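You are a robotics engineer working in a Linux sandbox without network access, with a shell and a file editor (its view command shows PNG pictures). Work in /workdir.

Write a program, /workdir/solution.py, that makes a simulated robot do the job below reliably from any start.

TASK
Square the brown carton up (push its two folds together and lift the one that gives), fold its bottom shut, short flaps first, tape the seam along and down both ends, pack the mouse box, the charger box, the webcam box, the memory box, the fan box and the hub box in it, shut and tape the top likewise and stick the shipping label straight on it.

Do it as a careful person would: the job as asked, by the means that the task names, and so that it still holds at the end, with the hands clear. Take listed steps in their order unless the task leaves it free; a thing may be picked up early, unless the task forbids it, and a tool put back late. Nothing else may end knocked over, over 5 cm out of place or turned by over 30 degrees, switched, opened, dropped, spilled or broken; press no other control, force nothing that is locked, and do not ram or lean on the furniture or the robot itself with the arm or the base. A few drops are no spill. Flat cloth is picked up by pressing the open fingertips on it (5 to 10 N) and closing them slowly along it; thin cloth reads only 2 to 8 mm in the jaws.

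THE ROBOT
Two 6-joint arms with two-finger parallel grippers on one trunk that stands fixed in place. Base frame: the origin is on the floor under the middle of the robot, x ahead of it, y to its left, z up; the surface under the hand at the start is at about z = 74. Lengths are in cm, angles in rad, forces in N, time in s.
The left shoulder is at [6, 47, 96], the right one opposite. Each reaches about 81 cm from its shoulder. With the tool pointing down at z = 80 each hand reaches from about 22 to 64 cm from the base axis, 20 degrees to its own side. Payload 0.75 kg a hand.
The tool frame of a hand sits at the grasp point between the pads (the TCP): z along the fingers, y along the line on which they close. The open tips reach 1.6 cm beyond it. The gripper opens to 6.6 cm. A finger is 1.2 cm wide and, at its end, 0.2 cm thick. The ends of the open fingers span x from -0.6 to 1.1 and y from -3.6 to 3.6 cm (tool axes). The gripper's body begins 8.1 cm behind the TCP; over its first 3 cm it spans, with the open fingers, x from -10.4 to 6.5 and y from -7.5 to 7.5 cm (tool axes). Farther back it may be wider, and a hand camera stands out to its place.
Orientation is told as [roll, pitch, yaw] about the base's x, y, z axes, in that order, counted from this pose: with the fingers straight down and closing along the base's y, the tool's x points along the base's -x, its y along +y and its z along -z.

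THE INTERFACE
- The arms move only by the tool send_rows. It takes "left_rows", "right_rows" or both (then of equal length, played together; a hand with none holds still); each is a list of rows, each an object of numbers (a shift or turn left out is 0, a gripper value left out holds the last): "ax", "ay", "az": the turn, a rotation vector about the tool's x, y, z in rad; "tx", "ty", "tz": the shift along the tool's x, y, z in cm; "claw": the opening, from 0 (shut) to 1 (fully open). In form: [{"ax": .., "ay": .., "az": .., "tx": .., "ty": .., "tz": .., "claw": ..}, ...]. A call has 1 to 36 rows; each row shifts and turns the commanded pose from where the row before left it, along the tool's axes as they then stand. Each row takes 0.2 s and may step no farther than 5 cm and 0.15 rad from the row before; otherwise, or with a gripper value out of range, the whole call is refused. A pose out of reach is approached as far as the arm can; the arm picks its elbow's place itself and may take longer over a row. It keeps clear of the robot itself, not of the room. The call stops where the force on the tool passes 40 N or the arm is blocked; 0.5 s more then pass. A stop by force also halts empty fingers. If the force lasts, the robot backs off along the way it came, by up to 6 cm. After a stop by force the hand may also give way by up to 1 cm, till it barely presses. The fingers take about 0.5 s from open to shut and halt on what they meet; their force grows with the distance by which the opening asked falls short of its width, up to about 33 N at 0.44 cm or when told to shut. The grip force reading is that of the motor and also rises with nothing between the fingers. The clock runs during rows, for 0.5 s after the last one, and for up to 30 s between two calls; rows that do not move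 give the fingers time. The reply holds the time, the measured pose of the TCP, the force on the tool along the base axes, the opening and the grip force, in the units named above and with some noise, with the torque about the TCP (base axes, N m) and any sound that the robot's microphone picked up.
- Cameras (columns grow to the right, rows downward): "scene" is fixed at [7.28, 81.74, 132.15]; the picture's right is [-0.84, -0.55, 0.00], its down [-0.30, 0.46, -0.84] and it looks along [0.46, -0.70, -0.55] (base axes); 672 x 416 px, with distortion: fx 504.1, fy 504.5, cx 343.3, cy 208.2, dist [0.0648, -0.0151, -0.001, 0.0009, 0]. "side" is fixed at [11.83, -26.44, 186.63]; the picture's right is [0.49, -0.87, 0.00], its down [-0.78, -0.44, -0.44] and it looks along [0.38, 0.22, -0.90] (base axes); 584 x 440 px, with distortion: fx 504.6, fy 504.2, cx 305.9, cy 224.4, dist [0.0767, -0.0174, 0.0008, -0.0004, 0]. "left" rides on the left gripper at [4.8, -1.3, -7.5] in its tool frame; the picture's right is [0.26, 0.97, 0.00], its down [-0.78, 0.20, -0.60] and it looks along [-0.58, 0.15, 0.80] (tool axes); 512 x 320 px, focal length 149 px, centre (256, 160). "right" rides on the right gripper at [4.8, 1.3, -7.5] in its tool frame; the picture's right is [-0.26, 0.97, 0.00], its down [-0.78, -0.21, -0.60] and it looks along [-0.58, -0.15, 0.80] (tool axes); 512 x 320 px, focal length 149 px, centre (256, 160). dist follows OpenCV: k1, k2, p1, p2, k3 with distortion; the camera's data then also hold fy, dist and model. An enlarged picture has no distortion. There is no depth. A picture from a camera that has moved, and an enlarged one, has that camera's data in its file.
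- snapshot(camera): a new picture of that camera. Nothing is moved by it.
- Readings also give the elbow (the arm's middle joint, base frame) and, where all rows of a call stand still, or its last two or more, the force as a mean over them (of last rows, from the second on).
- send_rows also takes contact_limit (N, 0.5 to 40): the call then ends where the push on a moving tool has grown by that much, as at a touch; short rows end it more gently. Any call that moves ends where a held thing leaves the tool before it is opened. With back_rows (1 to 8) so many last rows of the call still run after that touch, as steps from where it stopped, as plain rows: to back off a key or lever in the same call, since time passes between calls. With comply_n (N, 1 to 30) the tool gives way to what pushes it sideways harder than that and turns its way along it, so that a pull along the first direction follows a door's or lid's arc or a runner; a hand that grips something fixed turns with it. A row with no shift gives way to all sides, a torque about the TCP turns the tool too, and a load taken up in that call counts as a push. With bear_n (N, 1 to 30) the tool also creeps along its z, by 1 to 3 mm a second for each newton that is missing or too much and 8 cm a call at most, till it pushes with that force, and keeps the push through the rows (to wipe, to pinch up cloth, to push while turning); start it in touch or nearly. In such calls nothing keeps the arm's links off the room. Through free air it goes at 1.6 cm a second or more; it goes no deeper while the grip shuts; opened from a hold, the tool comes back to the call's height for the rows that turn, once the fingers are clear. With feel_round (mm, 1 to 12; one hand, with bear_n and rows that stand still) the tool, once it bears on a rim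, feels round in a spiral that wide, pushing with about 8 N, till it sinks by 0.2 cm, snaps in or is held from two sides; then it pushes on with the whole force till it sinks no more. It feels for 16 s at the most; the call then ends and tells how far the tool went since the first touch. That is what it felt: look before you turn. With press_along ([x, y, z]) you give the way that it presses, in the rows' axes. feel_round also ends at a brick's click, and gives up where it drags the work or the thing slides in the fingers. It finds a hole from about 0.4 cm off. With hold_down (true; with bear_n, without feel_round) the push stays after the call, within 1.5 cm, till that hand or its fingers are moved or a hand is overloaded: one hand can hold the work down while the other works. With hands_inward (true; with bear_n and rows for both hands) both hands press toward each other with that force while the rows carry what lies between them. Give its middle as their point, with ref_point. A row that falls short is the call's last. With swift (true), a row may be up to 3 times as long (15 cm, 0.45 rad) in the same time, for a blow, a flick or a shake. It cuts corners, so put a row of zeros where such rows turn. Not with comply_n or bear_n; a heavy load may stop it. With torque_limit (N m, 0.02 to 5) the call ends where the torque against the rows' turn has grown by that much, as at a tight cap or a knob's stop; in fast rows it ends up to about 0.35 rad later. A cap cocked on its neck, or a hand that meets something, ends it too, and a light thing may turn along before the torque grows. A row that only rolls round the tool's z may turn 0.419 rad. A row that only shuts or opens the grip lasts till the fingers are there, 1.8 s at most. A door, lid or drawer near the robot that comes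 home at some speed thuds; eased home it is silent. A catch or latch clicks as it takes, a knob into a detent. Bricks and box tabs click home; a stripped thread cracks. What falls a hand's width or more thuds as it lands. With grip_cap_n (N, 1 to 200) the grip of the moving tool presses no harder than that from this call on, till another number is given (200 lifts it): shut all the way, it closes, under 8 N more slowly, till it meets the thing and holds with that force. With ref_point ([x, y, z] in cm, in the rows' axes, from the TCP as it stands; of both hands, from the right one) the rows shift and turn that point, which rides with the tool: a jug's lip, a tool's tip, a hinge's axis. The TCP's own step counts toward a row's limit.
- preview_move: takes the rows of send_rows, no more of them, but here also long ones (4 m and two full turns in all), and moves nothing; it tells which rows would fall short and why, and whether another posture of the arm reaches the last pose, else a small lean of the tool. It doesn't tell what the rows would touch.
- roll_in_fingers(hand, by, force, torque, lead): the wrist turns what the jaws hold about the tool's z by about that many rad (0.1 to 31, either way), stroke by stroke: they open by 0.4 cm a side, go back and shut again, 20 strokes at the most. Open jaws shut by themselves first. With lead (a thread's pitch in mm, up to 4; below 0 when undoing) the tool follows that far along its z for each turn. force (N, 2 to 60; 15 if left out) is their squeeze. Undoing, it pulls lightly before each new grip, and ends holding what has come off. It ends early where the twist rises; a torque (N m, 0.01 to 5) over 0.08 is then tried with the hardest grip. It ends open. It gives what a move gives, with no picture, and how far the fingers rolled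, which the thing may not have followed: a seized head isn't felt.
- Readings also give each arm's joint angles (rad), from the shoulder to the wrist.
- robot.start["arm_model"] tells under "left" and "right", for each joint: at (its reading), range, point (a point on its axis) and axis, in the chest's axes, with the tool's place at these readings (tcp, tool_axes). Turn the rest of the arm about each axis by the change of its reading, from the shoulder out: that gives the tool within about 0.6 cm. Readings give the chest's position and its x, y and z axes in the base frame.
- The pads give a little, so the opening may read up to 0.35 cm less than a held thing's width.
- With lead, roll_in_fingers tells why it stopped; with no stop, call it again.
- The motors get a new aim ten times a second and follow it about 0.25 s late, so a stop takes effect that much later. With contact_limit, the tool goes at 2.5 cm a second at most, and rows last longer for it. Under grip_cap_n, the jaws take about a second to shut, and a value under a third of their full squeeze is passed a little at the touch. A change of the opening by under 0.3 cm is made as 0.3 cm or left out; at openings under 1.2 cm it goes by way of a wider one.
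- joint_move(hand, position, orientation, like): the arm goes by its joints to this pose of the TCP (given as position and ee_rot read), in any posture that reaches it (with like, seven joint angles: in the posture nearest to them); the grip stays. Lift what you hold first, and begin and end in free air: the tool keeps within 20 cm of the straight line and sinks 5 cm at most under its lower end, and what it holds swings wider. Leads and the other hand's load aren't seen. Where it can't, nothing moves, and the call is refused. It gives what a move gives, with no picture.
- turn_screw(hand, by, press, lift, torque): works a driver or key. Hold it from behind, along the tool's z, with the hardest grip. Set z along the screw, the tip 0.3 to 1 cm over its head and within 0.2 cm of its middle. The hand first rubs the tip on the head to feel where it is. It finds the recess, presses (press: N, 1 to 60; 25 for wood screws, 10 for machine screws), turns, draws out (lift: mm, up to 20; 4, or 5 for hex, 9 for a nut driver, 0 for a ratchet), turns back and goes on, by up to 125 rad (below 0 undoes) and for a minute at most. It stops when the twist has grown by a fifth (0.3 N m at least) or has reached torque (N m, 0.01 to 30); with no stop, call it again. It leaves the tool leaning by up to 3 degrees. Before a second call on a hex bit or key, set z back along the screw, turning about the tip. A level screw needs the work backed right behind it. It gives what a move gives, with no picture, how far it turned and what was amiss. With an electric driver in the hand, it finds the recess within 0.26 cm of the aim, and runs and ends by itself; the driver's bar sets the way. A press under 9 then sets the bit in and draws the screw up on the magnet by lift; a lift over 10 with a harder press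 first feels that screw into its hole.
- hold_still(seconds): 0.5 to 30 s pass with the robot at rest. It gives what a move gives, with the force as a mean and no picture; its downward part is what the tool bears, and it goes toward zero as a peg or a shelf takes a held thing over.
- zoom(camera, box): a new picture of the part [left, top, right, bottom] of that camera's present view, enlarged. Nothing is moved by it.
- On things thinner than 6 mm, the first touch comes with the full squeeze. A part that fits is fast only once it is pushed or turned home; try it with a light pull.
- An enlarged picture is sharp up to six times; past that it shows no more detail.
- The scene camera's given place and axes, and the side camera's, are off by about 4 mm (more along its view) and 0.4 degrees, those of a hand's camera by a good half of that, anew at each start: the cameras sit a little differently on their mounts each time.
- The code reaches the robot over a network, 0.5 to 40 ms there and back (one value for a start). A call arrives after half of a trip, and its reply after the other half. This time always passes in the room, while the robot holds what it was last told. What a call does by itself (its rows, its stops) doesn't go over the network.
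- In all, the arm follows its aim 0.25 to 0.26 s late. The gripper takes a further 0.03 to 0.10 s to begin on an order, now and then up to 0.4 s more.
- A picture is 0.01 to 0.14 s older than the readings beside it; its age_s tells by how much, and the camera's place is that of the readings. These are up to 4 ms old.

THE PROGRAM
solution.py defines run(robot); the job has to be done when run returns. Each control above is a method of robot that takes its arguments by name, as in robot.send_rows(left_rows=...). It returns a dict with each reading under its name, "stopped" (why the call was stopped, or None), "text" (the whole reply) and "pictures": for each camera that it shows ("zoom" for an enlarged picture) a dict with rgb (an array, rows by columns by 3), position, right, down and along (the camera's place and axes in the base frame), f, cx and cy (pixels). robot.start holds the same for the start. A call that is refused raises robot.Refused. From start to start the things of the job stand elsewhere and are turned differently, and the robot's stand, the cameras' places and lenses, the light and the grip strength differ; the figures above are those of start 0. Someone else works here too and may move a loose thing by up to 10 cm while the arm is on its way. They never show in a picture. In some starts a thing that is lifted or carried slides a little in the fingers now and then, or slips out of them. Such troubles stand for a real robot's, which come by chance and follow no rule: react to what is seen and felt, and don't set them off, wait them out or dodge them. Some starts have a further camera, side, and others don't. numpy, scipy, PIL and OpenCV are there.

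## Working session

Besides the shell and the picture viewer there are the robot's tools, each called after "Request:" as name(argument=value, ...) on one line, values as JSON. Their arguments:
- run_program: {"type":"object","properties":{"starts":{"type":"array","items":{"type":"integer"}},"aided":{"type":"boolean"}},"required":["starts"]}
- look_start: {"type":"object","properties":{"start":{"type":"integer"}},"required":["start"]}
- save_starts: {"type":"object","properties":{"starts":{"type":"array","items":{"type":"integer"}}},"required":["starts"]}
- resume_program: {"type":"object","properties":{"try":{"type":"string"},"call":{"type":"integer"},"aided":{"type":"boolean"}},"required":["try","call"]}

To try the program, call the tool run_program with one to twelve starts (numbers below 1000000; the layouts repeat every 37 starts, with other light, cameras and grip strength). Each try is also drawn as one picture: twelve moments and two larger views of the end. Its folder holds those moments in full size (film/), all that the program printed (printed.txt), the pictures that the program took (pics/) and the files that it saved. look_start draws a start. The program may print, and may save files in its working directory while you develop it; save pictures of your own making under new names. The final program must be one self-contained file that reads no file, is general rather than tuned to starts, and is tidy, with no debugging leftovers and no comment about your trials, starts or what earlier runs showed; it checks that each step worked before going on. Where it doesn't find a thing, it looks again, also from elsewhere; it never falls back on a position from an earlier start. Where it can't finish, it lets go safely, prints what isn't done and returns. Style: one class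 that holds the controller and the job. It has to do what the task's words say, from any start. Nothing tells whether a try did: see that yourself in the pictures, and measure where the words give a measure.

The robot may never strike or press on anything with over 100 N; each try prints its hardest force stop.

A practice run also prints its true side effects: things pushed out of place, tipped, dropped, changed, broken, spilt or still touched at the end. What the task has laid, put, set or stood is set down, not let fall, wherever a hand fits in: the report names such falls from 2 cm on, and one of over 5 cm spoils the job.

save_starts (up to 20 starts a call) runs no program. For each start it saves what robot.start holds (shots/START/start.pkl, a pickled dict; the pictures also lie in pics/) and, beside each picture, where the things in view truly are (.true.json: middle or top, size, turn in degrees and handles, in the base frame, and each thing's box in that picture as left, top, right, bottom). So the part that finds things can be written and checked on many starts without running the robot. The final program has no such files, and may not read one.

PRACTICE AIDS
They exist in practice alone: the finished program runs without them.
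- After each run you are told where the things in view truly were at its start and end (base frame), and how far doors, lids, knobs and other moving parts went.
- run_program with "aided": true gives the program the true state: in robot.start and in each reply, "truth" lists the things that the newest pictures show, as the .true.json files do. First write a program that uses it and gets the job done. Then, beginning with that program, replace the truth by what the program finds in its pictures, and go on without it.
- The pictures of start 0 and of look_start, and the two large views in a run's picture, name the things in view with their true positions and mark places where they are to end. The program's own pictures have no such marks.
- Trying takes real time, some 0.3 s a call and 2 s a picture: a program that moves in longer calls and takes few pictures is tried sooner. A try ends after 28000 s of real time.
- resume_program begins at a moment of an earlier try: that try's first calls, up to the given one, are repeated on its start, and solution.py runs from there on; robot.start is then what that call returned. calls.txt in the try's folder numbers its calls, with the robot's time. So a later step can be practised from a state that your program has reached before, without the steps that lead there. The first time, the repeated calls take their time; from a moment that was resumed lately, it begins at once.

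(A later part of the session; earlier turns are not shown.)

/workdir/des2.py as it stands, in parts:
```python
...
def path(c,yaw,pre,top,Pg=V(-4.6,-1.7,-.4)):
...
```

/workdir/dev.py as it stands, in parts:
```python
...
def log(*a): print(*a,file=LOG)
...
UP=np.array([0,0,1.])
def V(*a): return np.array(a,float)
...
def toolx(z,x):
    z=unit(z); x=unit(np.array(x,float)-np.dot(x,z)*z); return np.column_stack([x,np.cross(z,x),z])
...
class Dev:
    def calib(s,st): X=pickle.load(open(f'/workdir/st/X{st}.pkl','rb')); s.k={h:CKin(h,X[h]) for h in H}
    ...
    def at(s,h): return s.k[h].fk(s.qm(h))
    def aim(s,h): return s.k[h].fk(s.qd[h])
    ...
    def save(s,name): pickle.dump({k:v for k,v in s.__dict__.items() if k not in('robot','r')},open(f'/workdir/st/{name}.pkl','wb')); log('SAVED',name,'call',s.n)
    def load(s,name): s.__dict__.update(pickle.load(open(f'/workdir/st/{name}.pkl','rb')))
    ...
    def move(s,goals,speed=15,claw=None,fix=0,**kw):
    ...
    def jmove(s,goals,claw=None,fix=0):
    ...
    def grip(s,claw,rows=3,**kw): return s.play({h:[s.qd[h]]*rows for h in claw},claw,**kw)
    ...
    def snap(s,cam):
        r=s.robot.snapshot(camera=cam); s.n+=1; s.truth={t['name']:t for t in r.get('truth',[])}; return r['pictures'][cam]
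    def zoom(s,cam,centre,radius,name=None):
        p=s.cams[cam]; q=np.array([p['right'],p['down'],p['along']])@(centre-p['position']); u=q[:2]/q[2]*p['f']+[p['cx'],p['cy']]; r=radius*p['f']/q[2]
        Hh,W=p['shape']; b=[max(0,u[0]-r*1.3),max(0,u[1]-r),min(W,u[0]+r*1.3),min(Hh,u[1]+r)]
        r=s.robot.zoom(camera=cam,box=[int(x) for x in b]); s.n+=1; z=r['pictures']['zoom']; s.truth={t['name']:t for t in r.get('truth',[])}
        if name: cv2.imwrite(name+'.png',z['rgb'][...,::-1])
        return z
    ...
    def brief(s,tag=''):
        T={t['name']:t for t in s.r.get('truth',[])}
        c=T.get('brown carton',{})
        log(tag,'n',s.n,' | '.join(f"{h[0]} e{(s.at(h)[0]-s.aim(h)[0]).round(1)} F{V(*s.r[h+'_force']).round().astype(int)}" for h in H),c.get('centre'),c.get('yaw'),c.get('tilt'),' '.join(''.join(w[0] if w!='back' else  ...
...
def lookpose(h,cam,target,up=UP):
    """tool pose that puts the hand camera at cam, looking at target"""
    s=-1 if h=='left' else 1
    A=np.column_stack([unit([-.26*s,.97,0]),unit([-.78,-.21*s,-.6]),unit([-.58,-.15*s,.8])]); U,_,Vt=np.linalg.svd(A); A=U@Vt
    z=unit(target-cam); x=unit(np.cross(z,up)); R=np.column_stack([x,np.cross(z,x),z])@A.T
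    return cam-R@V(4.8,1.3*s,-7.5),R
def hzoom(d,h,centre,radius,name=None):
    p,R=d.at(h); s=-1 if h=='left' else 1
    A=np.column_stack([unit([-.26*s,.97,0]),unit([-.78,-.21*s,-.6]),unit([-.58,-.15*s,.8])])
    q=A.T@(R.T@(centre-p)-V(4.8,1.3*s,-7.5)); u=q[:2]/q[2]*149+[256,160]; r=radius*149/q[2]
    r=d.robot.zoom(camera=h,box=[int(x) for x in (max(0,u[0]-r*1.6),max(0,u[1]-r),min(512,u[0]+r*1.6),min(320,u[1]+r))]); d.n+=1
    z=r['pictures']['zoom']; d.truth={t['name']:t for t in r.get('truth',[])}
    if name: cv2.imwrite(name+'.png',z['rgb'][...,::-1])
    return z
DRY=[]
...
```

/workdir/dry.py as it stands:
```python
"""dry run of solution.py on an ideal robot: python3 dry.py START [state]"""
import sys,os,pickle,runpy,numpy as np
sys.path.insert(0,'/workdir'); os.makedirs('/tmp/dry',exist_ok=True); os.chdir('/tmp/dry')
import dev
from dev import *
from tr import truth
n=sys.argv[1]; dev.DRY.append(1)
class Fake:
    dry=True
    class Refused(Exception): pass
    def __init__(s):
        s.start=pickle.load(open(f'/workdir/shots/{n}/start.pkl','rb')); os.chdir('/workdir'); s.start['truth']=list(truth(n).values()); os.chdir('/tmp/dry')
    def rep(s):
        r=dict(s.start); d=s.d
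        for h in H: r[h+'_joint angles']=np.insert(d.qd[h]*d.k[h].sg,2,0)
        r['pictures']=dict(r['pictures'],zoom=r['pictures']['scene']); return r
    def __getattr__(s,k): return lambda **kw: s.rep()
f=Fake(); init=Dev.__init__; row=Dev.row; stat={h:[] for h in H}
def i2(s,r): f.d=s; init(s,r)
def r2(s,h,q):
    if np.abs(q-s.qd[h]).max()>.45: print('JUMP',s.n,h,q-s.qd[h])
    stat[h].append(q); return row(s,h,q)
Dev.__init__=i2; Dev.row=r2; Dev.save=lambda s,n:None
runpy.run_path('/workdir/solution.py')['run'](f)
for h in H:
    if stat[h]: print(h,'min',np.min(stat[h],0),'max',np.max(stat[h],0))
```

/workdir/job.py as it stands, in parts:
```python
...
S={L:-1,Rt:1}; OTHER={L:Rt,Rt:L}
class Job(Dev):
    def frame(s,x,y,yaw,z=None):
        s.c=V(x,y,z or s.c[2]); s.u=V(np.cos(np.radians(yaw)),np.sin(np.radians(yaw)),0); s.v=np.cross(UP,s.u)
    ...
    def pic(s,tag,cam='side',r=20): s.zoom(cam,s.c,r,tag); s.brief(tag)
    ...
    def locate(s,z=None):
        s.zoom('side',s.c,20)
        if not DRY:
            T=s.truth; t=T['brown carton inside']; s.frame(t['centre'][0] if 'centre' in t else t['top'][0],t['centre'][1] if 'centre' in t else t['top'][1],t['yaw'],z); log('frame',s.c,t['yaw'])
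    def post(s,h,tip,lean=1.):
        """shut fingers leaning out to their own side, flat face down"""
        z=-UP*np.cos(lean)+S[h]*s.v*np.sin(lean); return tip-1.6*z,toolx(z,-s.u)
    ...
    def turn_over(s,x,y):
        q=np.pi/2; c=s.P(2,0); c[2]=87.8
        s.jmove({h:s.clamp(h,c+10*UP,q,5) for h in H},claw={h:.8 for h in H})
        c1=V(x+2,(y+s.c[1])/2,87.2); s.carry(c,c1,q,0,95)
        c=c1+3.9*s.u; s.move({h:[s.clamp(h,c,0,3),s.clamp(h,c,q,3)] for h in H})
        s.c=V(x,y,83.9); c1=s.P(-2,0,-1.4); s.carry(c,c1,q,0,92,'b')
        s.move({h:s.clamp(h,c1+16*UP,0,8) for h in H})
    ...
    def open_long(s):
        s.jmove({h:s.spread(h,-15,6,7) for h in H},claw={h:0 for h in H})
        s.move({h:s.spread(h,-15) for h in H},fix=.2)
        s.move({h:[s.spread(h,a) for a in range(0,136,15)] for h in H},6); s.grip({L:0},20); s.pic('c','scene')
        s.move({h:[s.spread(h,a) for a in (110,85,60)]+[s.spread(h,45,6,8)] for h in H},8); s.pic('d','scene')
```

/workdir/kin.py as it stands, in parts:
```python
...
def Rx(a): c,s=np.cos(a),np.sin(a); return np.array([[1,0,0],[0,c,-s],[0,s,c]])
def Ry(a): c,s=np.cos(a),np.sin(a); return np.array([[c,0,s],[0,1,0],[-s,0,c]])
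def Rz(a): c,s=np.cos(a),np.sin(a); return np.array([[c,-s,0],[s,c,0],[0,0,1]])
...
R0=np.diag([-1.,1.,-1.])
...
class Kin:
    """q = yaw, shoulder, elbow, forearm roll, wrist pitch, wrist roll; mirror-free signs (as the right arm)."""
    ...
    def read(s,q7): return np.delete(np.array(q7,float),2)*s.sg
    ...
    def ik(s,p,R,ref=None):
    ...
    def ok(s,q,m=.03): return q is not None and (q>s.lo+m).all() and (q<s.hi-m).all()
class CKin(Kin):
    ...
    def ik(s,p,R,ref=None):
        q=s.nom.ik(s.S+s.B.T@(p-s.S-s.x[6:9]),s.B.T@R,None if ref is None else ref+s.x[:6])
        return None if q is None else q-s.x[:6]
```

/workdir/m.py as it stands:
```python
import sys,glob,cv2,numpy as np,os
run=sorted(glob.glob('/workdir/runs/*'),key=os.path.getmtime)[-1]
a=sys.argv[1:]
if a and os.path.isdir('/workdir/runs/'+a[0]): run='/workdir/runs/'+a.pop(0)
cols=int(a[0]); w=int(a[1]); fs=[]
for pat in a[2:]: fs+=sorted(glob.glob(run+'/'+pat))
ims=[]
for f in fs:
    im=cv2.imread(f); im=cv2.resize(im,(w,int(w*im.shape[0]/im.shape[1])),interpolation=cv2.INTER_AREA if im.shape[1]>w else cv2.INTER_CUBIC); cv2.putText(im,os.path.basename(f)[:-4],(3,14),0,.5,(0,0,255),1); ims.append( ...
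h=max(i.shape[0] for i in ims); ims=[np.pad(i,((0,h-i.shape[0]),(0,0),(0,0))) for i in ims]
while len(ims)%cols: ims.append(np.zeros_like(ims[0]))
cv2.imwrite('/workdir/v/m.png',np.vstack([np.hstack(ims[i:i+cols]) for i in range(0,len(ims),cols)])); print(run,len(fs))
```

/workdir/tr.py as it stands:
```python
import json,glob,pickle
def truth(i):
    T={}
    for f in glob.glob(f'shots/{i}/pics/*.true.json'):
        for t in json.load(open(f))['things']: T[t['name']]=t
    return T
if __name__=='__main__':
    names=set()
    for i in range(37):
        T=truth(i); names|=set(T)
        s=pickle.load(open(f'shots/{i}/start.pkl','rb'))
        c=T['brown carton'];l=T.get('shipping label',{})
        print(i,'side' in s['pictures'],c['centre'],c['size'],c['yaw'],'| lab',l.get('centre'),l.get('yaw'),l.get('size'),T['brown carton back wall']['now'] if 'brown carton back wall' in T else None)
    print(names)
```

```bash
cd /workdir && ./lg | cut -c1-190; python3 m.py 3 500 '[a-l]*.png'
```

```text
on n 228 l e[ 0.6  0.6 -0.1] F[-5 18  5] | r e[ 0.6 -0.7 -0.1] F[ -5 -14   2] [38.5, -14.7, 87.2] -1.0 90 kbf=90 ktf=1 kw=90 fbf=90 ftf=1 rbf=90 rw=90
a n 230 l e[ 0.4  0.5 -0.4] F[ 6  2 -3] | r e[ 0.4 -0.7 -0.2] F[-1 -9 -3] [39.6, -12.1, 92.8] 37.0 91 kbf=90 ktf=1 kw=90 fbf=90 ftf=1 rbf=90 rw=90
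down n 231 l e[0.6 0.6 0.2] F[-6 14  5] | r e[ 0.6 -0.6  0.2] F[ -5 -13   5] [39.8, -12.0, 85.4] -32.0 90 kbf=90 ktf=1 kw=90 fbf=90 ftf=1 rbf=90 rw=90
a2 n 233 l e[-0.1  0.  -0.3] F[ 5 -3 -4] | r e[ 0.1 -0.2 -0.2] F[ 4  1 -5] [39.7, -12.0, 85.4] -90.0 90 kbf=90 ktf=1 kw=90 fbf=90 ftf=1 lbf=90 rbf=90
on n 239 l e[0.6 0.7 0.4] F[-6 15  7] | r e[ 0.4 -0.6 -0.1] F[ -6 -15   6] [40.1, -12.0, 85.4] -11.0 90 kbf=90 ktf=1 kw=90 fbf=90 ftf=1 rbf=90 rtf=-0 rw=90
b n 241 l e[ 0.5  0.5 -0.3] F[ 5  7 -5] | r e[ 0.8 -0.7 -0.3] F[ 5 -9 -5] [37.3, -9.4, 88.5] 178.0 89 kbf=90 ktf=1 kw=90 fbf=90 ftf=1 rbf=90 rw=90
down n 242 l e[0.8 0.3 1.7] F[-10  19  27] | r e[ 0.7 -0.9 -0.2] F[ -4 -16   3] [37.3, -9.2, 79.2] 177.0 82 kbf=90 ktf=1 kw=90 fbf=90 ftf=1 rbf=90 rw=90
b2 n 244 l e[ 0.4 -0.5  1.7] F[ 5 -8  8] | r e[ 0.2 -0.1 -0.1] F[ 2  3 -6] [37.3, -9.5, 79.2] 179.0 90 kbf=90 ktf=1 kw=90 fbf=90 ftf=1 rbf=90 rw=90
{'name': 'brown carton inside', 'top': [37.4, -1.3, 74.8], 'size': [20.8, 14.8], 'yaw': 179.0}
SAVED u1 call 246
c n 251 l e[0.2 0.  0.4] F[-3  3  6] | r e[ 0.2 -0.1  0.1] F[-3 -4  4] [37.3, -9.5, 79.2] 179.0 90 kbf=90 ktf=-131 kw=90 fbf=90 ftf=-136 lbf=90 rbf=90
d n 253 l e[-0.1  0.1  0.1] F[-1  1 -4] | r e[-0.  -0.2 -0.1] F[ 0  0 -4] [37.4, -9.4, 79.2] 179.0 90 ktf=-76 kw=90 fbf=90 ftf=-79 ltf=1 rtf=-0 rw=90
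SAVED u2 call 253
[{'name': 'brown carton', 'centre': [37.4, -9.4, 79.2], 'size': [22.0, 10.1, 0.4], 'yaw': 179.0, 'tilt': 90, 'foot_top_z': [74.2, 84.3]}, {'name': 'mouse box', 'centre': [33.1, 21.6, 75.9], 
/workdir/runs/059_start4 7
```

View /workdir/v/m.png

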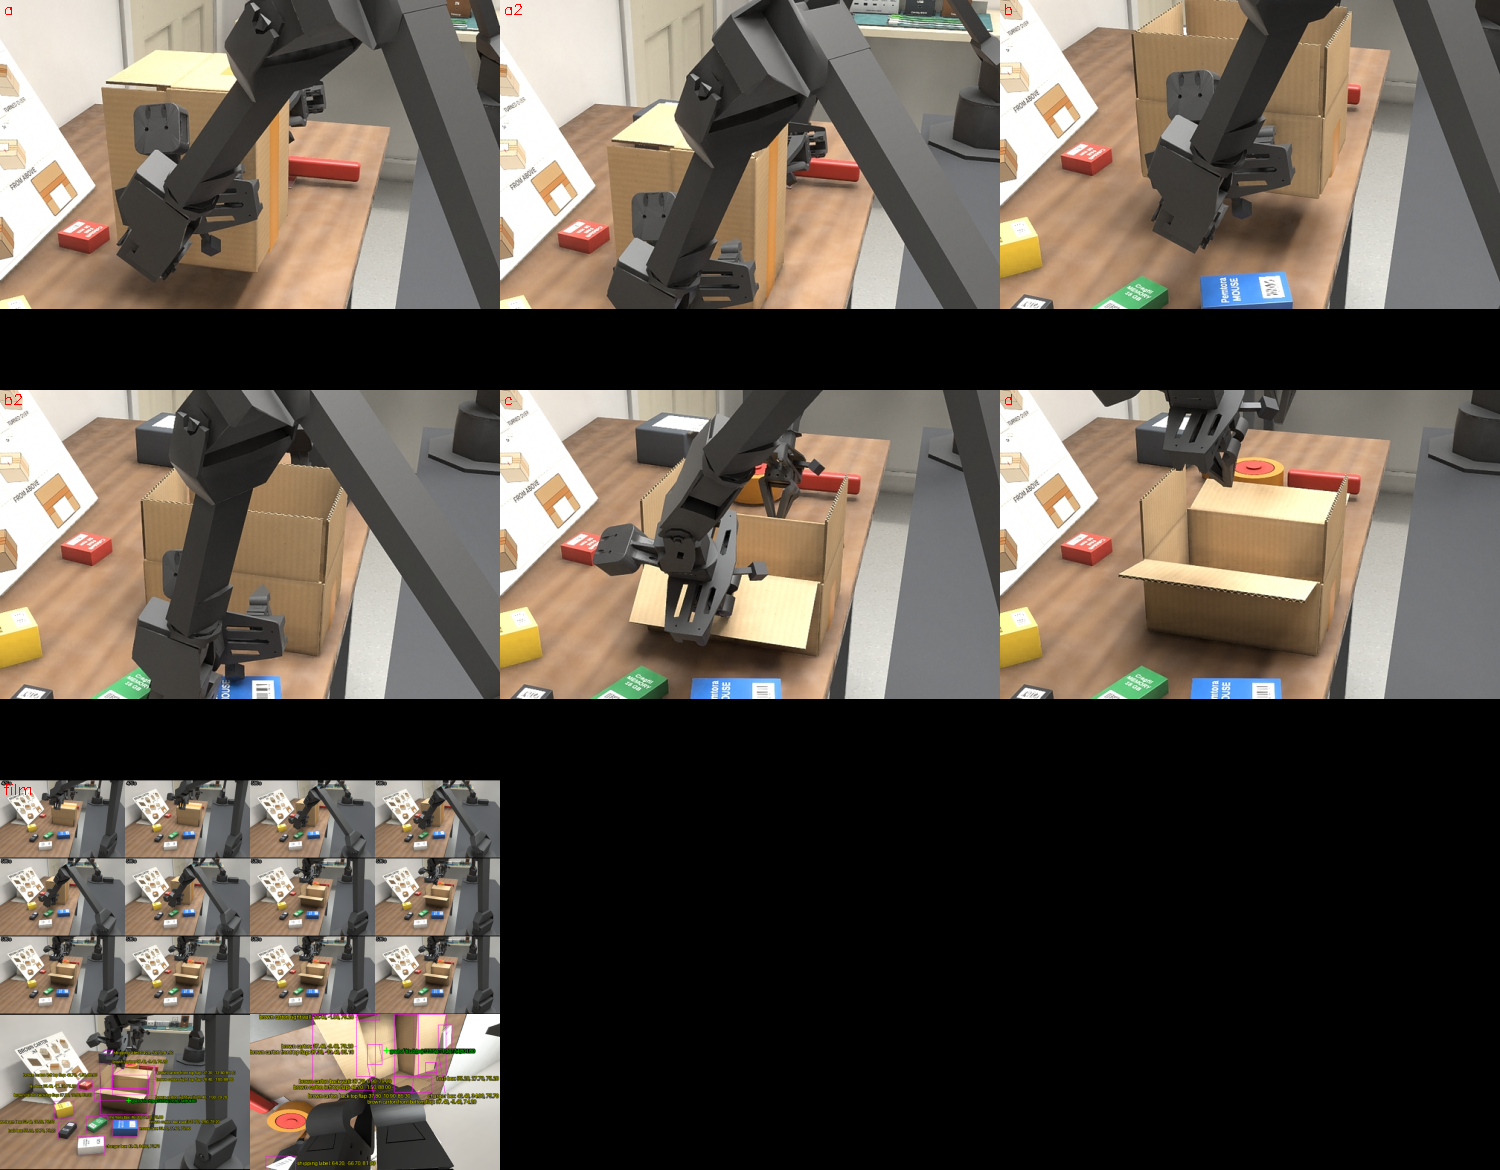

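```bash
cd /workdir
cat > grasp.py <<'E'
from dev import *
import itertools
SIZE={'mouse':(9.6,5.6,3.8),'webcam':(7,5,4.6),'fan':(5.6,5.4,2.4),'charger':(9,4.8,3.4),'hub':(7.4,3.6,2.4),'memory':(8,4.2,2)}
def lattice(lo,hi,step=1.6):
    return np.array(list(itertools.product(*[np.linspace(a,b,int(np.ceil((b-a)/step))+1) for a,b in zip(lo,hi)])))
BODY=np.vstack([lattice((-3.5,-7.5,-11),(2.5,7.5,-7.5),3.1),lattice((-11,-2.2,-14.5),(-5.5,2.2,-9.7),3),lattice((4,-2.5,-8.7),(6.3,2.5,-6.6),2.5),lattice((-3,-3,-22),(3,3,-13),6)])
def hand_points(gap):
    F=[(sx*(.6+.29*b),sy*(gap/2+k*(.25+.27*b)),1.6-b) for b in (0,1.2,2.5,4,5.5,7.1) for sx in (-1,0,1) for sy in (-1,1) for k in (0,1)]
    return np.vstack([F,BODY])
class Box:
    def __init__(s,c,yaw,size): s.c=V(*c); s.yaw=yaw; s.size=V(*size); s.R=Rz(yaw)
    def dist(s,P):
        d=np.abs((P-s.c)@s.R)-s.size/2; return np.linalg.norm(np.maximum(d,0),axis=-1)+np.minimum(d.max(-1),0)
def grasps(k,b,others,tilts,lift,shift=None):
    """grasps of box b, best first: (cost, tcp, axes, opening, joints)"""
    out=[]
    for q in range(4):
        l,w=b.size[q%2],b.size[1-q%2]
        if w>5.8: continue
        A=Rz(b.yaw+q*np.pi/2)
        for t,r,m in tilts:
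            need=w/np.cos(m)+1.3*abs(np.tan(m))+1.6*abs(np.tan(r))
            if need>6.15 and (m or r): continue
            R=A@Rz(m)@Rx(r)@Ry(t)@R0; gap=min(6.6,need+1.8)
            low=abs(R[2,0])*.6+abs(R[2,1])*gap/2
            for e in ([shift] if shift is not None else {0,-np.sign(t)*0+np.sign(t)*-(l/2-1.6)*-1}):
                tip=b.c-A[:,0]*e; tip[2]=b.c[2]-b.size[2]/2+max(lift,low+.35,b.size[2]-2.2); p=tip-1.6*R[:,2]
                if tip[2]+abs(R[2,1])*w/2>b.c[2]+b.size[2]/2-.6: continue
                j=k.ik(p,R)
                if not (k.ok(j,.08) and k.ok(k.ik(p+7*UP,R),.08)) or j[4]<.25: continue
                P=p+hand_points(gap)@R.T
                if P[len(P)-len(BODY):,2].min()<75: continue
                clear=min([o.dist(P).min() for o in others]+[1.])
                out.append((abs(t)+3*abs(r)+2*abs(m)+.02*abs(e)+.03*abs(j[5])+2*(1-clear)+5*(clear<0),p,R,gap,j,(t,r,m,e,clear)))
    return sorted(out,key=lambda g:g[0])
TILTS=list(itertools.product(np.radians([0,-12,12,-24,24,-35,35,-45,45,-52,52]),np.radians([0,-8,8,-15,15]),np.radians([0,-12,12,-24,24])))
def box_true(t):
    a,b,h=t['size']; return Box(t['centre'],np.radians(t['yaw']+(90 if b>a else 0)),(max(a,b),min(a,b),h))
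if __name__=='__main__':
    from tr import truth
    for i in range(37):
        T=truth(str(i)); B={n:box_true(T[n+' box']) for n in SIZE if n+' box' in T}; s=f'{i} '
        for n,b in B.items():
            G=[(g[0]+.3*(h==Rt),h,g[5]) for h in H for g in grasps(Kin(h),b,[o for m,o in B.items() if m!=n],TILTS,.5)[:1]]
            if not G: s+=f' {n} NONE{b.c}'; continue
            c,h,(t,r,m,e,cl)=min(G)
            if c>.7 or cl<.5 or h==Rt: s+=f' {n} {h[0]} t{np.degrees(t):.0f} r{np.degrees(r):.0f} m{np.degrees(m):.0f} e{e:.1f} cl{cl:.1f};'
        print(s)
E
cd /workdir && time python3 grasp.py
```

```text
0  webcam r t-45 r0 m24 e0.0 cl1.0;
1 
2  memory l t-45 r0 m0 e0.0 cl1.0;
3 
4  webcam l t-12 r-15 m0 e0.0 cl1.0; fan r t-45 r0 m12 e0.0 cl1.0;
5  webcam l t-45 r0 m0 e0.0 cl1.0; hub l t-24 r8 m0 e0.0 cl1.0;
6  hub l t-45 r0 m24 e0.0 cl1.0;
7 
8 
9 
10 
11 
12  fan l t-45 r0 m0 e0.0 cl1.0;
13 
14 
15  hub l t45 r-8 m24 e0.0 cl0.8;
16 
17  fan l t-45 r0 m0 e0.0 cl1.0;
18 
19 
20  hub l t-24 r-8 m-12 e0.0 cl1.0;
21 
22  webcam l t-45 r0 m-12 e0.0 cl1.0;
23 
24 
25  hub l t0 r15 m0 e0.0 cl1.0;
26  hub l t-24 r8 m24 e0.0 cl1.0;
27 
28  webcam l t-24 r0 m-12 e0.0 cl1.0; fan l t-35 r0 m12 e0.0 cl0.6;
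29 
30 
31 
32  webcam NONE[66.1 10.4 76.3] hub l t-24 r-8 m0 e0.0 cl1.0;
33 
34 
35 
36 
real	0m26.621s
user	0m26.609s
sys	0m0.096s
```

```bash
cd /workdir && sed -i 's/{0,-np.sign(t)\*0+np.sign(t)\*-(l\/2-1.6)\*-1}/{0,-np.sign(t)*(l\/2-1.6)}/' grasp.py && python3 grasp.py | grep ';\|NONE'
```

```text
0  webcam r t-35 r15 m0 e1.9 cl1.0;
4  webcam l t-12 r-15 m0 e0.0 cl1.0; fan r t-45 r0 m12 e0.0 cl1.0;
6  hub l t-35 r0 m24 e2.1 cl1.0;
15  hub l t45 r-8 m24 e-2.1 cl1.0;
17  fan l t-45 r0 m0 e0.0 cl1.0;
20  hub l t-12 r-15 m0 e2.1 cl1.0;
22  webcam l t-35 r0 m-12 e1.9 cl1.0;
25  hub l t0 r15 m0 e0.0 cl1.0;
26  hub l t-12 r15 m12 e2.1 cl1.0;
28  fan l t-35 r0 m12 e0.0 cl0.6;
32  webcam l t-52 r0 m24 e1.9 cl1.0; hub l t-24 r-8 m0 e0.0 cl1.0;
```

```bash
cd /workdir && cat >> job.py <<'E'
    def tuck(s,h,a,r=6,up=0):
        """shut fingers on the outer face of a short top flap: far one for the left hand"""
        o=-S[h]*s.u; a=np.radians(a); z=-UP*np.cos(.45)+S[h]*s.v*np.sin(.45); R=toolx(z,S[h]*s.v)
        tip=s.c+o*10.9+r*(UP*np.cos(a)-o*np.sin(a))+.5*(o*np.cos(a)+UP*np.sin(a))+up*UP-S[h]*s.v*1.
        return tip-1.6*z,R
    def top_short(s,amax):
        s.jmove({h:s.tuck(h,-20,6,7) for h in H},claw={h:0 for h in H})
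        s.move({h:s.tuck(h,-20) for h in H},fix=.2)
        s.move({h:[s.tuck(h,a) for a in np.linspace(0,amax,8)] for h in H},6); s.grip({L:0},20); s.pic('e','scene')
        s.move({h:[s.tuck(h,a) for a in (85,60)]+[s.tuck(h,45,6,8)] for h in H},8); s.pic('f','scene')
    def top_long(s):
        def lf(h,a,r,out=0,up=0): a=np.radians(a); return s.post(h,s.P(-2,-S[h]*(7.85+out-r*np.sin(a)+.3*np.cos(a)),.4+r*np.cos(a)+.35*np.sin(a)+up))
        s.move({h:(s.aim(h)[0]-S[h]*12*s.v,s.aim(h)[1]) for h in H})
        s.jmove({h:lf(h,-90,6,6,10) for h in H})
        s.move({h:[lf(h,-90,6,5,-1.5),lf(h,-90,6,0,-1.5)] for h in H},10); s.pic('g','scene')
        s.move({h:[lf(h,a,5.5) for a in (-70,-50,-30,-10,0)] for h in H},8); s.pic('h','scene')
        for A in ((10,20),(30,45),(60,75,90)):
            s.move({h:[lf(h,a,5.5,up=-a/100) for a in A] for h in H},4); s.pic('i%d'%A[0],'scene')
E
cat > solution.py <<E
import sys; sys.path.insert(0,'/workdir')
from job import *
def run(robot):
    d=Job(robot); d.load('u2'); d.calib(4); d.frame(37.4,-1.3,-1,83.9)
    d.top_short(108); d.top_long(); d.save('u3')
    c=V(64.2,-56.7,81.5)
    d.move({Rt:(V(40,-25,100),d.aim(Rt)[1])})
    for n,cam in (('k',V(50,-50,100)),('l',V(47,-58,88))):
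        d.jmove({Rt:lookpose(Rt,cam,c-V(0,0,7))},claw={Rt:1}); hzoom(d,Rt,c,9,n)
    log(d.truth.get('shipping label'))
    d.zoom('scene',c,9,'m')
E
python3 dry.py 4 2>&1 | tail -3
```

```text
RuntimeError: unreachable left (array([50.85,  0.16, 97.81]), array([[-0.02, -1.  , -0.01],
       [-0.9 ,  0.02, -0.43],
       [ 0.43, -0.  , -0.9 ]])) None
```

```bash
cd /workdir && sed -i 's/z=-UP\*np.cos(.45)+S\[h\]\*s.v\*np.sin(.45)/z=-UP*np.cos(.75)+S[h]*s.v*np.sin(.75)/' job.py; python3 dry.py 4 2>&1 | tail -3
```

```text
left min [-0.73  0.09  0.83 -1.77  0.66 -2.03] max [-0.3   0.82  2.24 -0.44  1.12  0.98]
right min [-0.37 -0.07  1.67 -2.35  0.39 -1.02] max [1.07 0.79 2.3  2.58 1.4  2.16]
```

Request:
resume_program(try="059_start4", call=253, aided=true)

```text
start 4: the program crashed; ended at 576 s after 26 calls; force stops 3, the hardest at 40 N; side effects: parcel back top is still touched; picture: runs/060_start4/film.png
truly, at the start (base frame, cm): brown carton middle [44.5, 1.3, 74.2], turned -91.0 degrees; mouse box middle [33.2, 18.3, 75.9], turned -71.0 degrees; brown carton inside top [40.0, 1.3, 82.3], turned -91.0 degrees; charger box middle [42.4, 34.0, 75.7], turned -69.0 degrees; webcam box middle [63.4, 16.1, 76.3], turned -46.0 degrees; memory box middle [45.3, 21.3, 75.0], turned 156.0 degrees; fan box middle [65.4, -11.1, 75.2], turned 79.0 degrees; hub box middle [55.2, 27.7, 75.2], turned -3.0 degrees; shipping label middle [64.2, -56.7, 81.5], turned -97.0 degrees; brown carton back bottom flap middle [35.2, -14.6, 75.1], turned to 0.0 degrees (shut 90.0, open 0.0); brown carton back wall middle [44.3, -14.7, 75.1], turned to 178.0 degrees (shut 90.0, open 0.0); brown carton front bottom flap middle [35.3, 1.4, 74.2], turned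 to 0.0 degrees (shut 90.0, open 0.0); brown carton left bottom flap middle [35.8, 4.4, 74.8], turned to 0.0 degrees (shut 90.0, open 0.0); brown carton left wall middle [44.5, 4.3, 74.8], turned to 2.0 degrees (shut 90.0, open 0.0); brown carton back top flap middle [53.4, -14.8, 75.1], turned to 0.0 degrees (shut 90.0, open 0.0); brown carton left top flap middle [53.3, 4.2, 74.8], turned to 0.0 degrees (shut 90.0, open 0.0)
truly, at the end (base frame, cm): brown carton middle [39.0, -13.1, 79.2], turned 172.0 degrees; mouse box middle [33.1, 21.6, 75.9], turned -76.0 degrees; charger box middle [42.4, 34.0, 75.7], turned -69.0 degrees; webcam box middle [63.4, 16.2, 76.3], turned -47.0 degrees; memory box middle [45.3, 21.3, 75.0], turned 156.0 degrees; fan box middle [65.4, -11.1, 75.2], turned 79.0 degrees; hub box middle [55.2, 27.7, 75.2], turned -3.0 degrees; shipping label middle [64.2, -56.7, 81.5], turned -97.0 degrees; brown carton back top flap middle [41.8, 5.5, 88.5], turned to -51.1 degrees (shut 90.0, open 0.0); brown carton back wall middle [41.4, 3.1, 80.6], turned to 90.0 degrees (shut 90.0, open 0.0); brown carton right top flap middle [32.5, -4.4, 86.6], turned to 59.8 degrees (shut 90.0, open 0.0); brown carton back bottom flap middle [40.9, -0.5, 75.2], turned to 89.8 degrees (shut 90.0, open 0.0); brown carton right wall middle [29.1, -3.3, 79.9], turned to 90.0 degrees (shut 90.0, open 0.0); brown carton left top flap middle [47.8, -6.7, 86.8], turned to 56.7 degrees (shut 90.0, open 0.0); red tape gun middle [42.7, -42.2, 76.9], turned 0.0 degrees; brown carton right bottom flap middle [33.2, -3.6, 75.2], turned to 89.7 degrees (shut 90.0, open 0.0)
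truly, parts that move: brown carton back bottom flap turns from 90 (shut) to 0 (open) degrees: 0 at the start, 0 to 90.1 on the way, 89.8 at the end; brown carton back wall turns from 90 (shut) to 0 (open) degrees: 178 at the start, 89.9 to 178 on the way, 90 at the end; brown carton front bottom flap turns from 90 (shut) to 0 (open) degrees: 0 at the start, 0 to 90.2 on the way, 90.1 at the end; brown carton left bottom flap turns from 90 (shut) to 0 (open) degrees: 0 at the start, 0 to 89.9 on the way, 89.8 at the end; brown carton left wall turns from 90 (shut) to 0 (open) degrees: 2 at the start, 2 to 90.1 on the way, 90.1 at the end; brown carton back top flap turns from 90 (shut) to 0 (open) degrees: 0 at the start, -130.7 to 1.3 on the way, -51.1 at the end; brown carton left top flap turns from 90 (shut) to 0 (open) degrees: 0 at the start, 0 to 100.3 on the way, 56.7 at the end; brown carton right bottom flap turns from 90 (shut) to 0 (open) degrees: 89.9 at the start, 89.7 to 89.9 on the way, 89.7 at the end
Traceback (most recent call last):
  File "solution.py", line 9, in run
    d.jmove({Rt:lookpose(Rt,cam,c-V(0,0,7))},claw={Rt:1}); hzoom(d,Rt,c,9,n)
                                                           ~~~~~^^^^^^^^^^^^
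  File "/workdir/dev.py", line 136, in hzoom
    r=d.robot.zoom(camera=h,box=[int(x) for x in (max(0,u[0]-r*1.6),max(0,u[1]-r),min(512,u[0]+r*1.6),min(320,u[1]+r))]); d.n+=1
Refused: 630 is not a number from 0 to 320
```

```bash
cd /workdir && ./lg | cut -c1-190; python3 m.py 4 400 '[e-i].png' 'i?*.png' '[k-m].png'
```

```text
e n 260 l e[0.3 0.  0.6] F[-1  0  6] | r e[0.1 0.1 0.4] F[2 1 6] [38.8, -8.8, 79.2] -170.0 90 kw=90 lbf=90 ltf=100 lw=90 rbf=90 rtf=105 rw=90
f n 262 l e[ 0.   0.  -0.3] F[ 0  0 -4] | r e[ 0.1 -0.1 -0.1] F[-1 -1 -3] [38.8, -8.8, 79.2] -170.0 90 ktf=-76 kw=90 ftf=-79 ltf=57 lw=90 rtf=60 rw=90
g n 266 l e[0.2 0.2 0.1] F[-4  4  2] | r e[ 0.2 -0.1 -0.1] F[-3 -3  3] [38.7, -8.9, 79.2] -171.0 90 kbf=90 ktf=-72 kw=90 fbf=90 ftf=-76 ltf=57 rtf=60
h n 268 l e[ 0.3  0.5 -0.2] F[-4  6  1] | r e[ 0.3 -0.5 -0.2] F[-5 -5  1] [36.6, -8.9, 83.3] -178.0 86 kbf=90 ktf=-36 kw=90 fbf=90 ftf=-29 ltf=57 rtf=60
i10 n 270 l e[ 1.6  2.  -0.8] F[-5 32  2] | r e[ 1.3 -2.1 -1.2] F[ -7 -33   0] [38.1, -9.3, 82.7] -180.0 87 kbf=90 ktf=-34 kw=90 fbf=90 ftf=-29 ltf=57 rtf=60
STOP 271 stopped in row 3 (right hand): the force on the tool passed its limit at 40 N (the readings are from after the stop); the commanded pose is now the measured one
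i30 n 272 l e[0. 0. 0.] F[ 2  0 -1] | r e[0. 0. 0.] F[ 1 -1 -1] [38.7, -9.3, 81.6] 180.0 86 kbf=90 ktf=-36 kw=90 fbf=90 ftf=-27 rtf=60 rw=90
STOP 273 stopped in row 6 (right hand): the force on the tool passed its limit at 40 N (the readings are from after the stop); the commanded pose is now the measured one
i60 n 274 l e[0. 0. 0.] F[ 2  0 -1] | r e[0. 0. 0.] F[ 1  0 -1] [39.9, -9.2, 81.0] 179.0 86 kbf=90 ktf=-37 kw=90 fbf=90 ftf=-28 rtf=60 rw=90
SAVED u3 call 274
STOP 278 stopped in row 25 (right hand): the force on the tool passed its limit at 40 N (the readings are from after the stop); the commanded pose is now the measured one
/workdir/runs/060_start4 8
```

View /workdir/v/m.png

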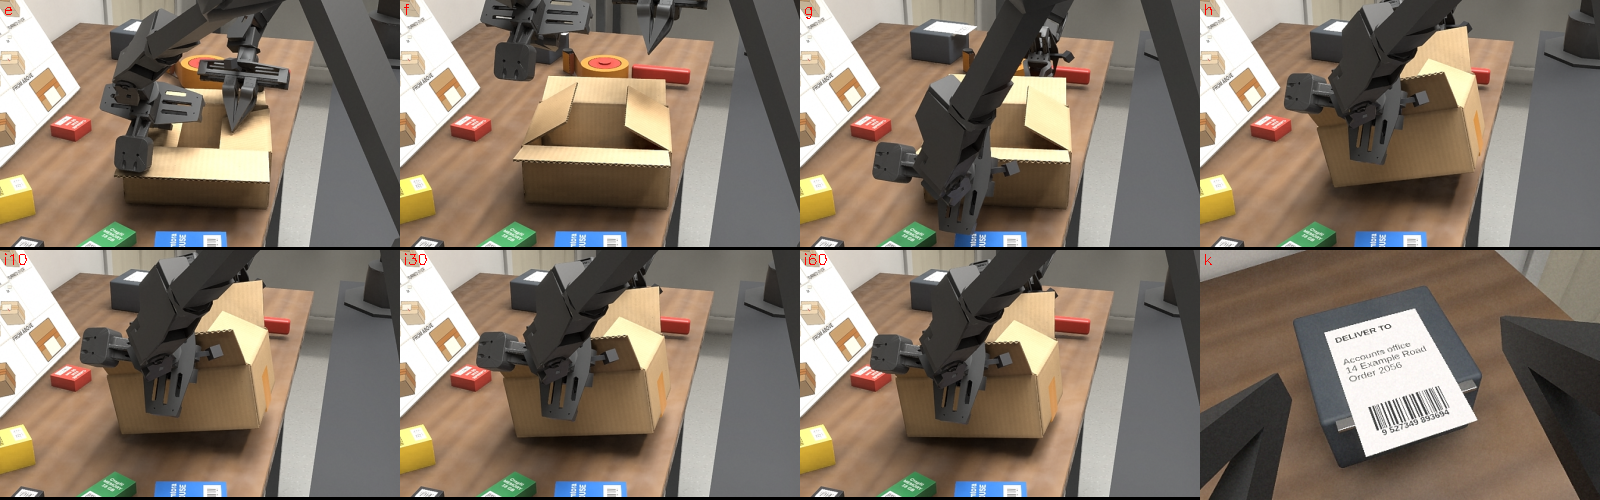

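```bash
cd /workdir
python3 - <<'E'
s=open('job.py').read()
s=s.replace("from dev import *","from grasp import *")
s=s[:s.index("    def tuck(s,h,a")]
s+='''    def tuck(s,h,a,r=6.2,up=0):
        """shut fingers on the outer face of a short top flap: far one for the left hand"""
        o=-S[h]*s.u; a=np.radians(a); z=-UP*np.cos(.45)+S[h]*s.v*np.sin(.45); R=toolx(z,S[h]*s.v)
        tip=s.c+o*10.9+r*(UP*np.cos(a)-o*np.sin(a))+.5*(o*np.cos(a)+UP*np.sin(a))+up*UP+S[h]*s.v*.5
        return tip-1.6*z,R
    def top_short(s,amax):
        s.jmove({h:s.tuck(h,-15,6,7) for h in H},claw={h:0 for h in H})
        s.move({h:s.tuck(h,-15) for h in H},fix=.2)
        s.move({h:[s.tuck(h,a) for a in np.linspace(0,amax,8)] for h in H},6); s.grip({L:0},20); s.pic('e','scene')
        s.move({h:[s.tuck(h,a) for a in (85,60)]+[s.tuck(h,45,6,8)] for h in H},8); s.pic('f','scene')
    def edge(s,h,a,out=0,up=0):
        """the finger's face against the free edge of a spread long flap"""
        lean=np.interp(a,(-80,-30,10,50),(.62,.4,.4,.9)); a=np.radians(a); b=lean-.26
        return s.post(h,s.P(-2,-S[h]*(7.85+out-8.1*np.sin(a)+.3-2.3*np.sin(b)),.4+8.1*np.cos(a)-2.3*np.cos(b)+up),lean)
    def top_long(s):
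        def lf(h,a,r,out=0,up=0): a=np.radians(a); return s.post(h,s.P(-2,-S[h]*(7.85+out-r*np.sin(a)+.3*np.cos(a)),.4+r*np.cos(a)+.35*np.sin(a)+up))
        s.move({h:(s.aim(h)[0]-S[h]*12*s.v,s.aim(h)[1]) for h in H})
        s.jmove({h:s.edge(h,-80,3,10) for h in H})
        s.move({h:[s.edge(h,-80,2.5)] for h in H},10)
        s.move({h:[s.edge(h,a) for a in (-80,-65,-50,-30)] for h in H},5); s.pic('g','scene')
        s.move({h:[s.edge(h,a) for a in (-15,0)] for h in H},5); s.pic('h','scene')
        for A in ((10,20),(30,45),(60,75,90)):
            s.move({h:[lf(h,a,5.5,up=-a/100) for a in A] for h in H},4); s.pic('i%d'%A[0],'scene')
    def see(s):
        if DRY:
            if not hasattr(s,'B'): s.B={t['name'][:-4]:box_true(t) for t in s.robot.start['truth'] if t['name'][:-4] in SIZE}
            return
        s.snap('scene'); s.B={**getattr(s,'B',{}),**{n[:-4]:box_true(t) for n,t in s.truth.items() if n[:-4] in SIZE}}
    def pick(s,n,tilts,lift,shift=None,h=L):
        s.see(); b=s.B[n]; _,p,R,gap,j,info=grasps(s.k[h],b,[o for m,o in s.B.items() if m!=n],tilts,lift,shift)[0]
        s.jmove({h:(p+7*UP,R)},claw={h:gap/6.6}); s.move({h:(p,R)},10,fix=.2); s.grip({h:0},5); log(n,np.round(info,2),s.r[h+'_width'])
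        p1,R1=s.at(h); return b,p,R
    def shift(s,n,x,y):
        b,p,R=s.pick(n,TILTS,.5); A=Rz(np.arctan2(y-47,x-6)-np.arctan2(p[1]-47,p[0]-6)); q=V(x,y,b.c[2])+A@(p-b.c)
        s.move({L:[(p+5.5*UP,R),(q+5.5*UP,A@R),(q,A@R)]},12); s.grip({L:1}); s.move({L:(q+8*UP,A@R)}); s.B[n]=Box((x,y,b.c[2]),b.yaw+np.arctan2(A[1,0],A[0,0]),b.size)
    def pack(s,n,u,v,w):
        e=abs(u)-2.6; b,p,R=s.pick(n,[(0,0,0)],1.1,-e); R1=toolx(-UP,np.sign(u)*s.u)
        q=s.P(np.sign(u)*2.6,v); q[2]=74.8+w+p[2]-74
        s.move({L:(V(*p[:2],93),R)}); s.jmove({L:(V(*q[:2],93),R1)}); s.move({L:(q+5*UP,R1)},12,fix=.15); s.move({L:(q,R1)},5); s.brief('set')
        s.grip({L:min(1,(b.size[1]+.7)/6.6)}); s.move({L:(V(*q[:2],93),R1)},12); s.see(); log(n,np.array([s.u,s.v,UP])@(s.B[n].c-s.c)+[0,0,9.1-b.size[2]/2],np.degrees(s.B[n].yaw))
        del s.B[n]
'''
open('job.py','w').write(s)
E
cat > solution.py <<E
import sys; sys.path.insert(0,'/workdir')
from job import *
def run(robot):
    d=Job(robot); d.load('u0'); d.calib(4); d.frame(38.1,-6.4,-1)
    d.move({L:(V(36,25,105),d.aim(L)[1])})
    d.shift('mouse',36,52); d.shift('memory',46,50); d.shift('webcam',52,40)
    d.move({L:(V(40,25,105),d.aim(L)[1])})
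    d.turn_over(36,4); d.locate(83.9); d.frame(*d.c[:2],np.degrees(np.arctan(d.u[1]/d.u[0])))
    d.open_long(); d.move({Rt:(V(35,-25,105),d.aim(Rt)[1])}); d.save('u2')
    d.pack('mouse',4.4,3.3,0); d.pack('webcam',5,-3.2,0); d.pack('charger',-4.7,-3.2,0); d.pack('hub',-5,3.3,0); d.pack('memory',-4.7,-3.2,3.4); d.pic('a'); d.save('u3')
    d.top_short(113); d.top_long(); d.save('u4')
E
python3 dry.py 4 2>&1 | tail -3
```

```text
left min [-1.02 -0.12  0.69 -2.15  0.41 -2.21] max [0.26 1.08 2.34 0.24 1.58 2.85]
right min [ 0.15 -0.11  1.13 -0.03  0.53 -2.78] max [1.22 0.86 2.28 2.16 1.48 2.73]
```

Request:
resume_program(try="056_start4", call=224, aided=true)

```text
start 4: the program ran to its end; ended at 745 s after 156 calls; force stops 4, the hardest at 45 N; side effects: parcel back top is still touched; parcel front top is still touched; picture: runs/061_start4/film.png
truly, at the start (base frame, cm): brown carton middle [44.5, 1.3, 74.2], turned -91.0 degrees; mouse box middle [33.2, 18.3, 75.9], turned -71.0 degrees; brown carton inside top [40.0, 1.3, 82.3], turned -91.0 degrees; charger box middle [42.4, 34.0, 75.7], turned -69.0 degrees; webcam box middle [63.4, 16.1, 76.3], turned -46.0 degrees; memory box middle [45.3, 21.3, 75.0], turned 156.0 degrees; fan box middle [65.4, -11.1, 75.2], turned 79.0 degrees; hub box middle [55.2, 27.7, 75.2], turned -3.0 degrees; shipping label middle [64.2, -56.7, 81.5], turned -97.0 degrees; brown carton back bottom flap middle [35.2, -14.6, 75.1], turned to 0.0 degrees (shut 90.0, open 0.0); brown carton back wall middle [44.3, -14.7, 75.1], turned to 178.0 degrees (shut 90.0, open 0.0); brown carton front bottom flap middle [35.3, 1.4, 74.2], turned to 0.0 degrees (shut 90.0, open 0.0); brown carton left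 bottom flap middle [35.8, 4.4, 74.8], turned to 0.0 degrees (shut 90.0, open 0.0); brown carton left wall middle [44.5, 4.3, 74.8], turned to 2.0 degrees (shut 90.0, open 0.0); brown carton back top flap middle [53.4, -14.8, 75.1], turned to 0.0 degrees (shut 90.0, open 0.0); brown carton left top flap middle [53.3, 4.2, 74.8], turned to 0.0 degrees (shut 90.0, open 0.0)
truly, at the end (base frame, cm): brown carton middle [39.8, -4.4, 79.2], turned 179.0 degrees; mouse box middle [42.8, 6.8, 76.6], turned 89.0 degrees; brown carton inside top [39.9, 3.7, 74.8], turned 179.0 degrees; charger box middle [32.1, 2.6, 79.2], turned -100.0 degrees; webcam box middle [44.8, -1.3, 77.0], turned 81.0 degrees; memory box middle [37.4, -0.1, 80.4], turned -100.0 degrees; fan box middle [65.4, -11.1, 75.2], turned 79.0 degrees; hub box middle [33.0, 7.1, 75.9], turned 87.0 degrees; shipping label middle [64.2, -56.7, 81.5], turned -97.0 degrees; brown carton front top flap middle [39.8, -4.3, 88.4], turned to 2.2 degrees (shut 90.0, open 0.0); brown carton back top flap middle [40.0, 11.7, 88.4], turned to 2.8 degrees (shut 90.0, open 0.0); brown carton back wall middle [40.0, 11.9, 79.2], turned to 90.0 degrees (shut 90.0, open 0.0); brown carton right top flap middle [31.9, 3.8, 86.4], turned to 51.8 degrees (shut 90.0, open 0.0); brown carton left top flap middle [48.8, 3.7, 87.3], turned to 34.0 degrees (shut 90.0, open 0.0); brown carton front bottom flap middle [39.9, -0.4, 74.2], turned to 90.0 degrees (shut 90.0, open 0.0); brown carton right wall middle [28.7, 3.9, 79.2], turned to 90.0 degrees (shut 90.0, open 0.0)
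truly, parts that move: brown carton back bottom flap turns from 90 (shut) to 0 (open) degrees: 0 at the start, 0 to 90.1 on the way, 90 at the end; brown carton back wall turns from 90 (shut) to 0 (open) degrees: 178 at the start, 89.9 to 178 on the way, 90 at the end; brown carton front bottom flap turns from 90 (shut) to 0 (open) degrees: 0 at the start, 0 to 90.2 on the way, 90 at the end; brown carton left bottom flap turns from 90 (shut) to 0 (open) degrees: 0 at the start, 0 to 89.9 on the way, 89.7 at the end; brown carton left wall turns from 90 (shut) to 0 (open) degrees: 2 at the start, 2 to 90.1 on the way, 90 at the end; brown carton back top flap turns from 90 (shut) to 0 (open) degrees: 0 at the start, -134.3 to 2.8 on the way, 2.8 at the end; brown carton left top flap turns from 90 (shut) to 0 (open) degrees: 0 at the start, -4.1 to 57.8 on the way, 34 at the end; brown carton right bottom flap turns from 90 (shut) to 0 (open) degrees: 89.9 at the start, 89.7 to 89.9 on the way, 89.7 at the end
```

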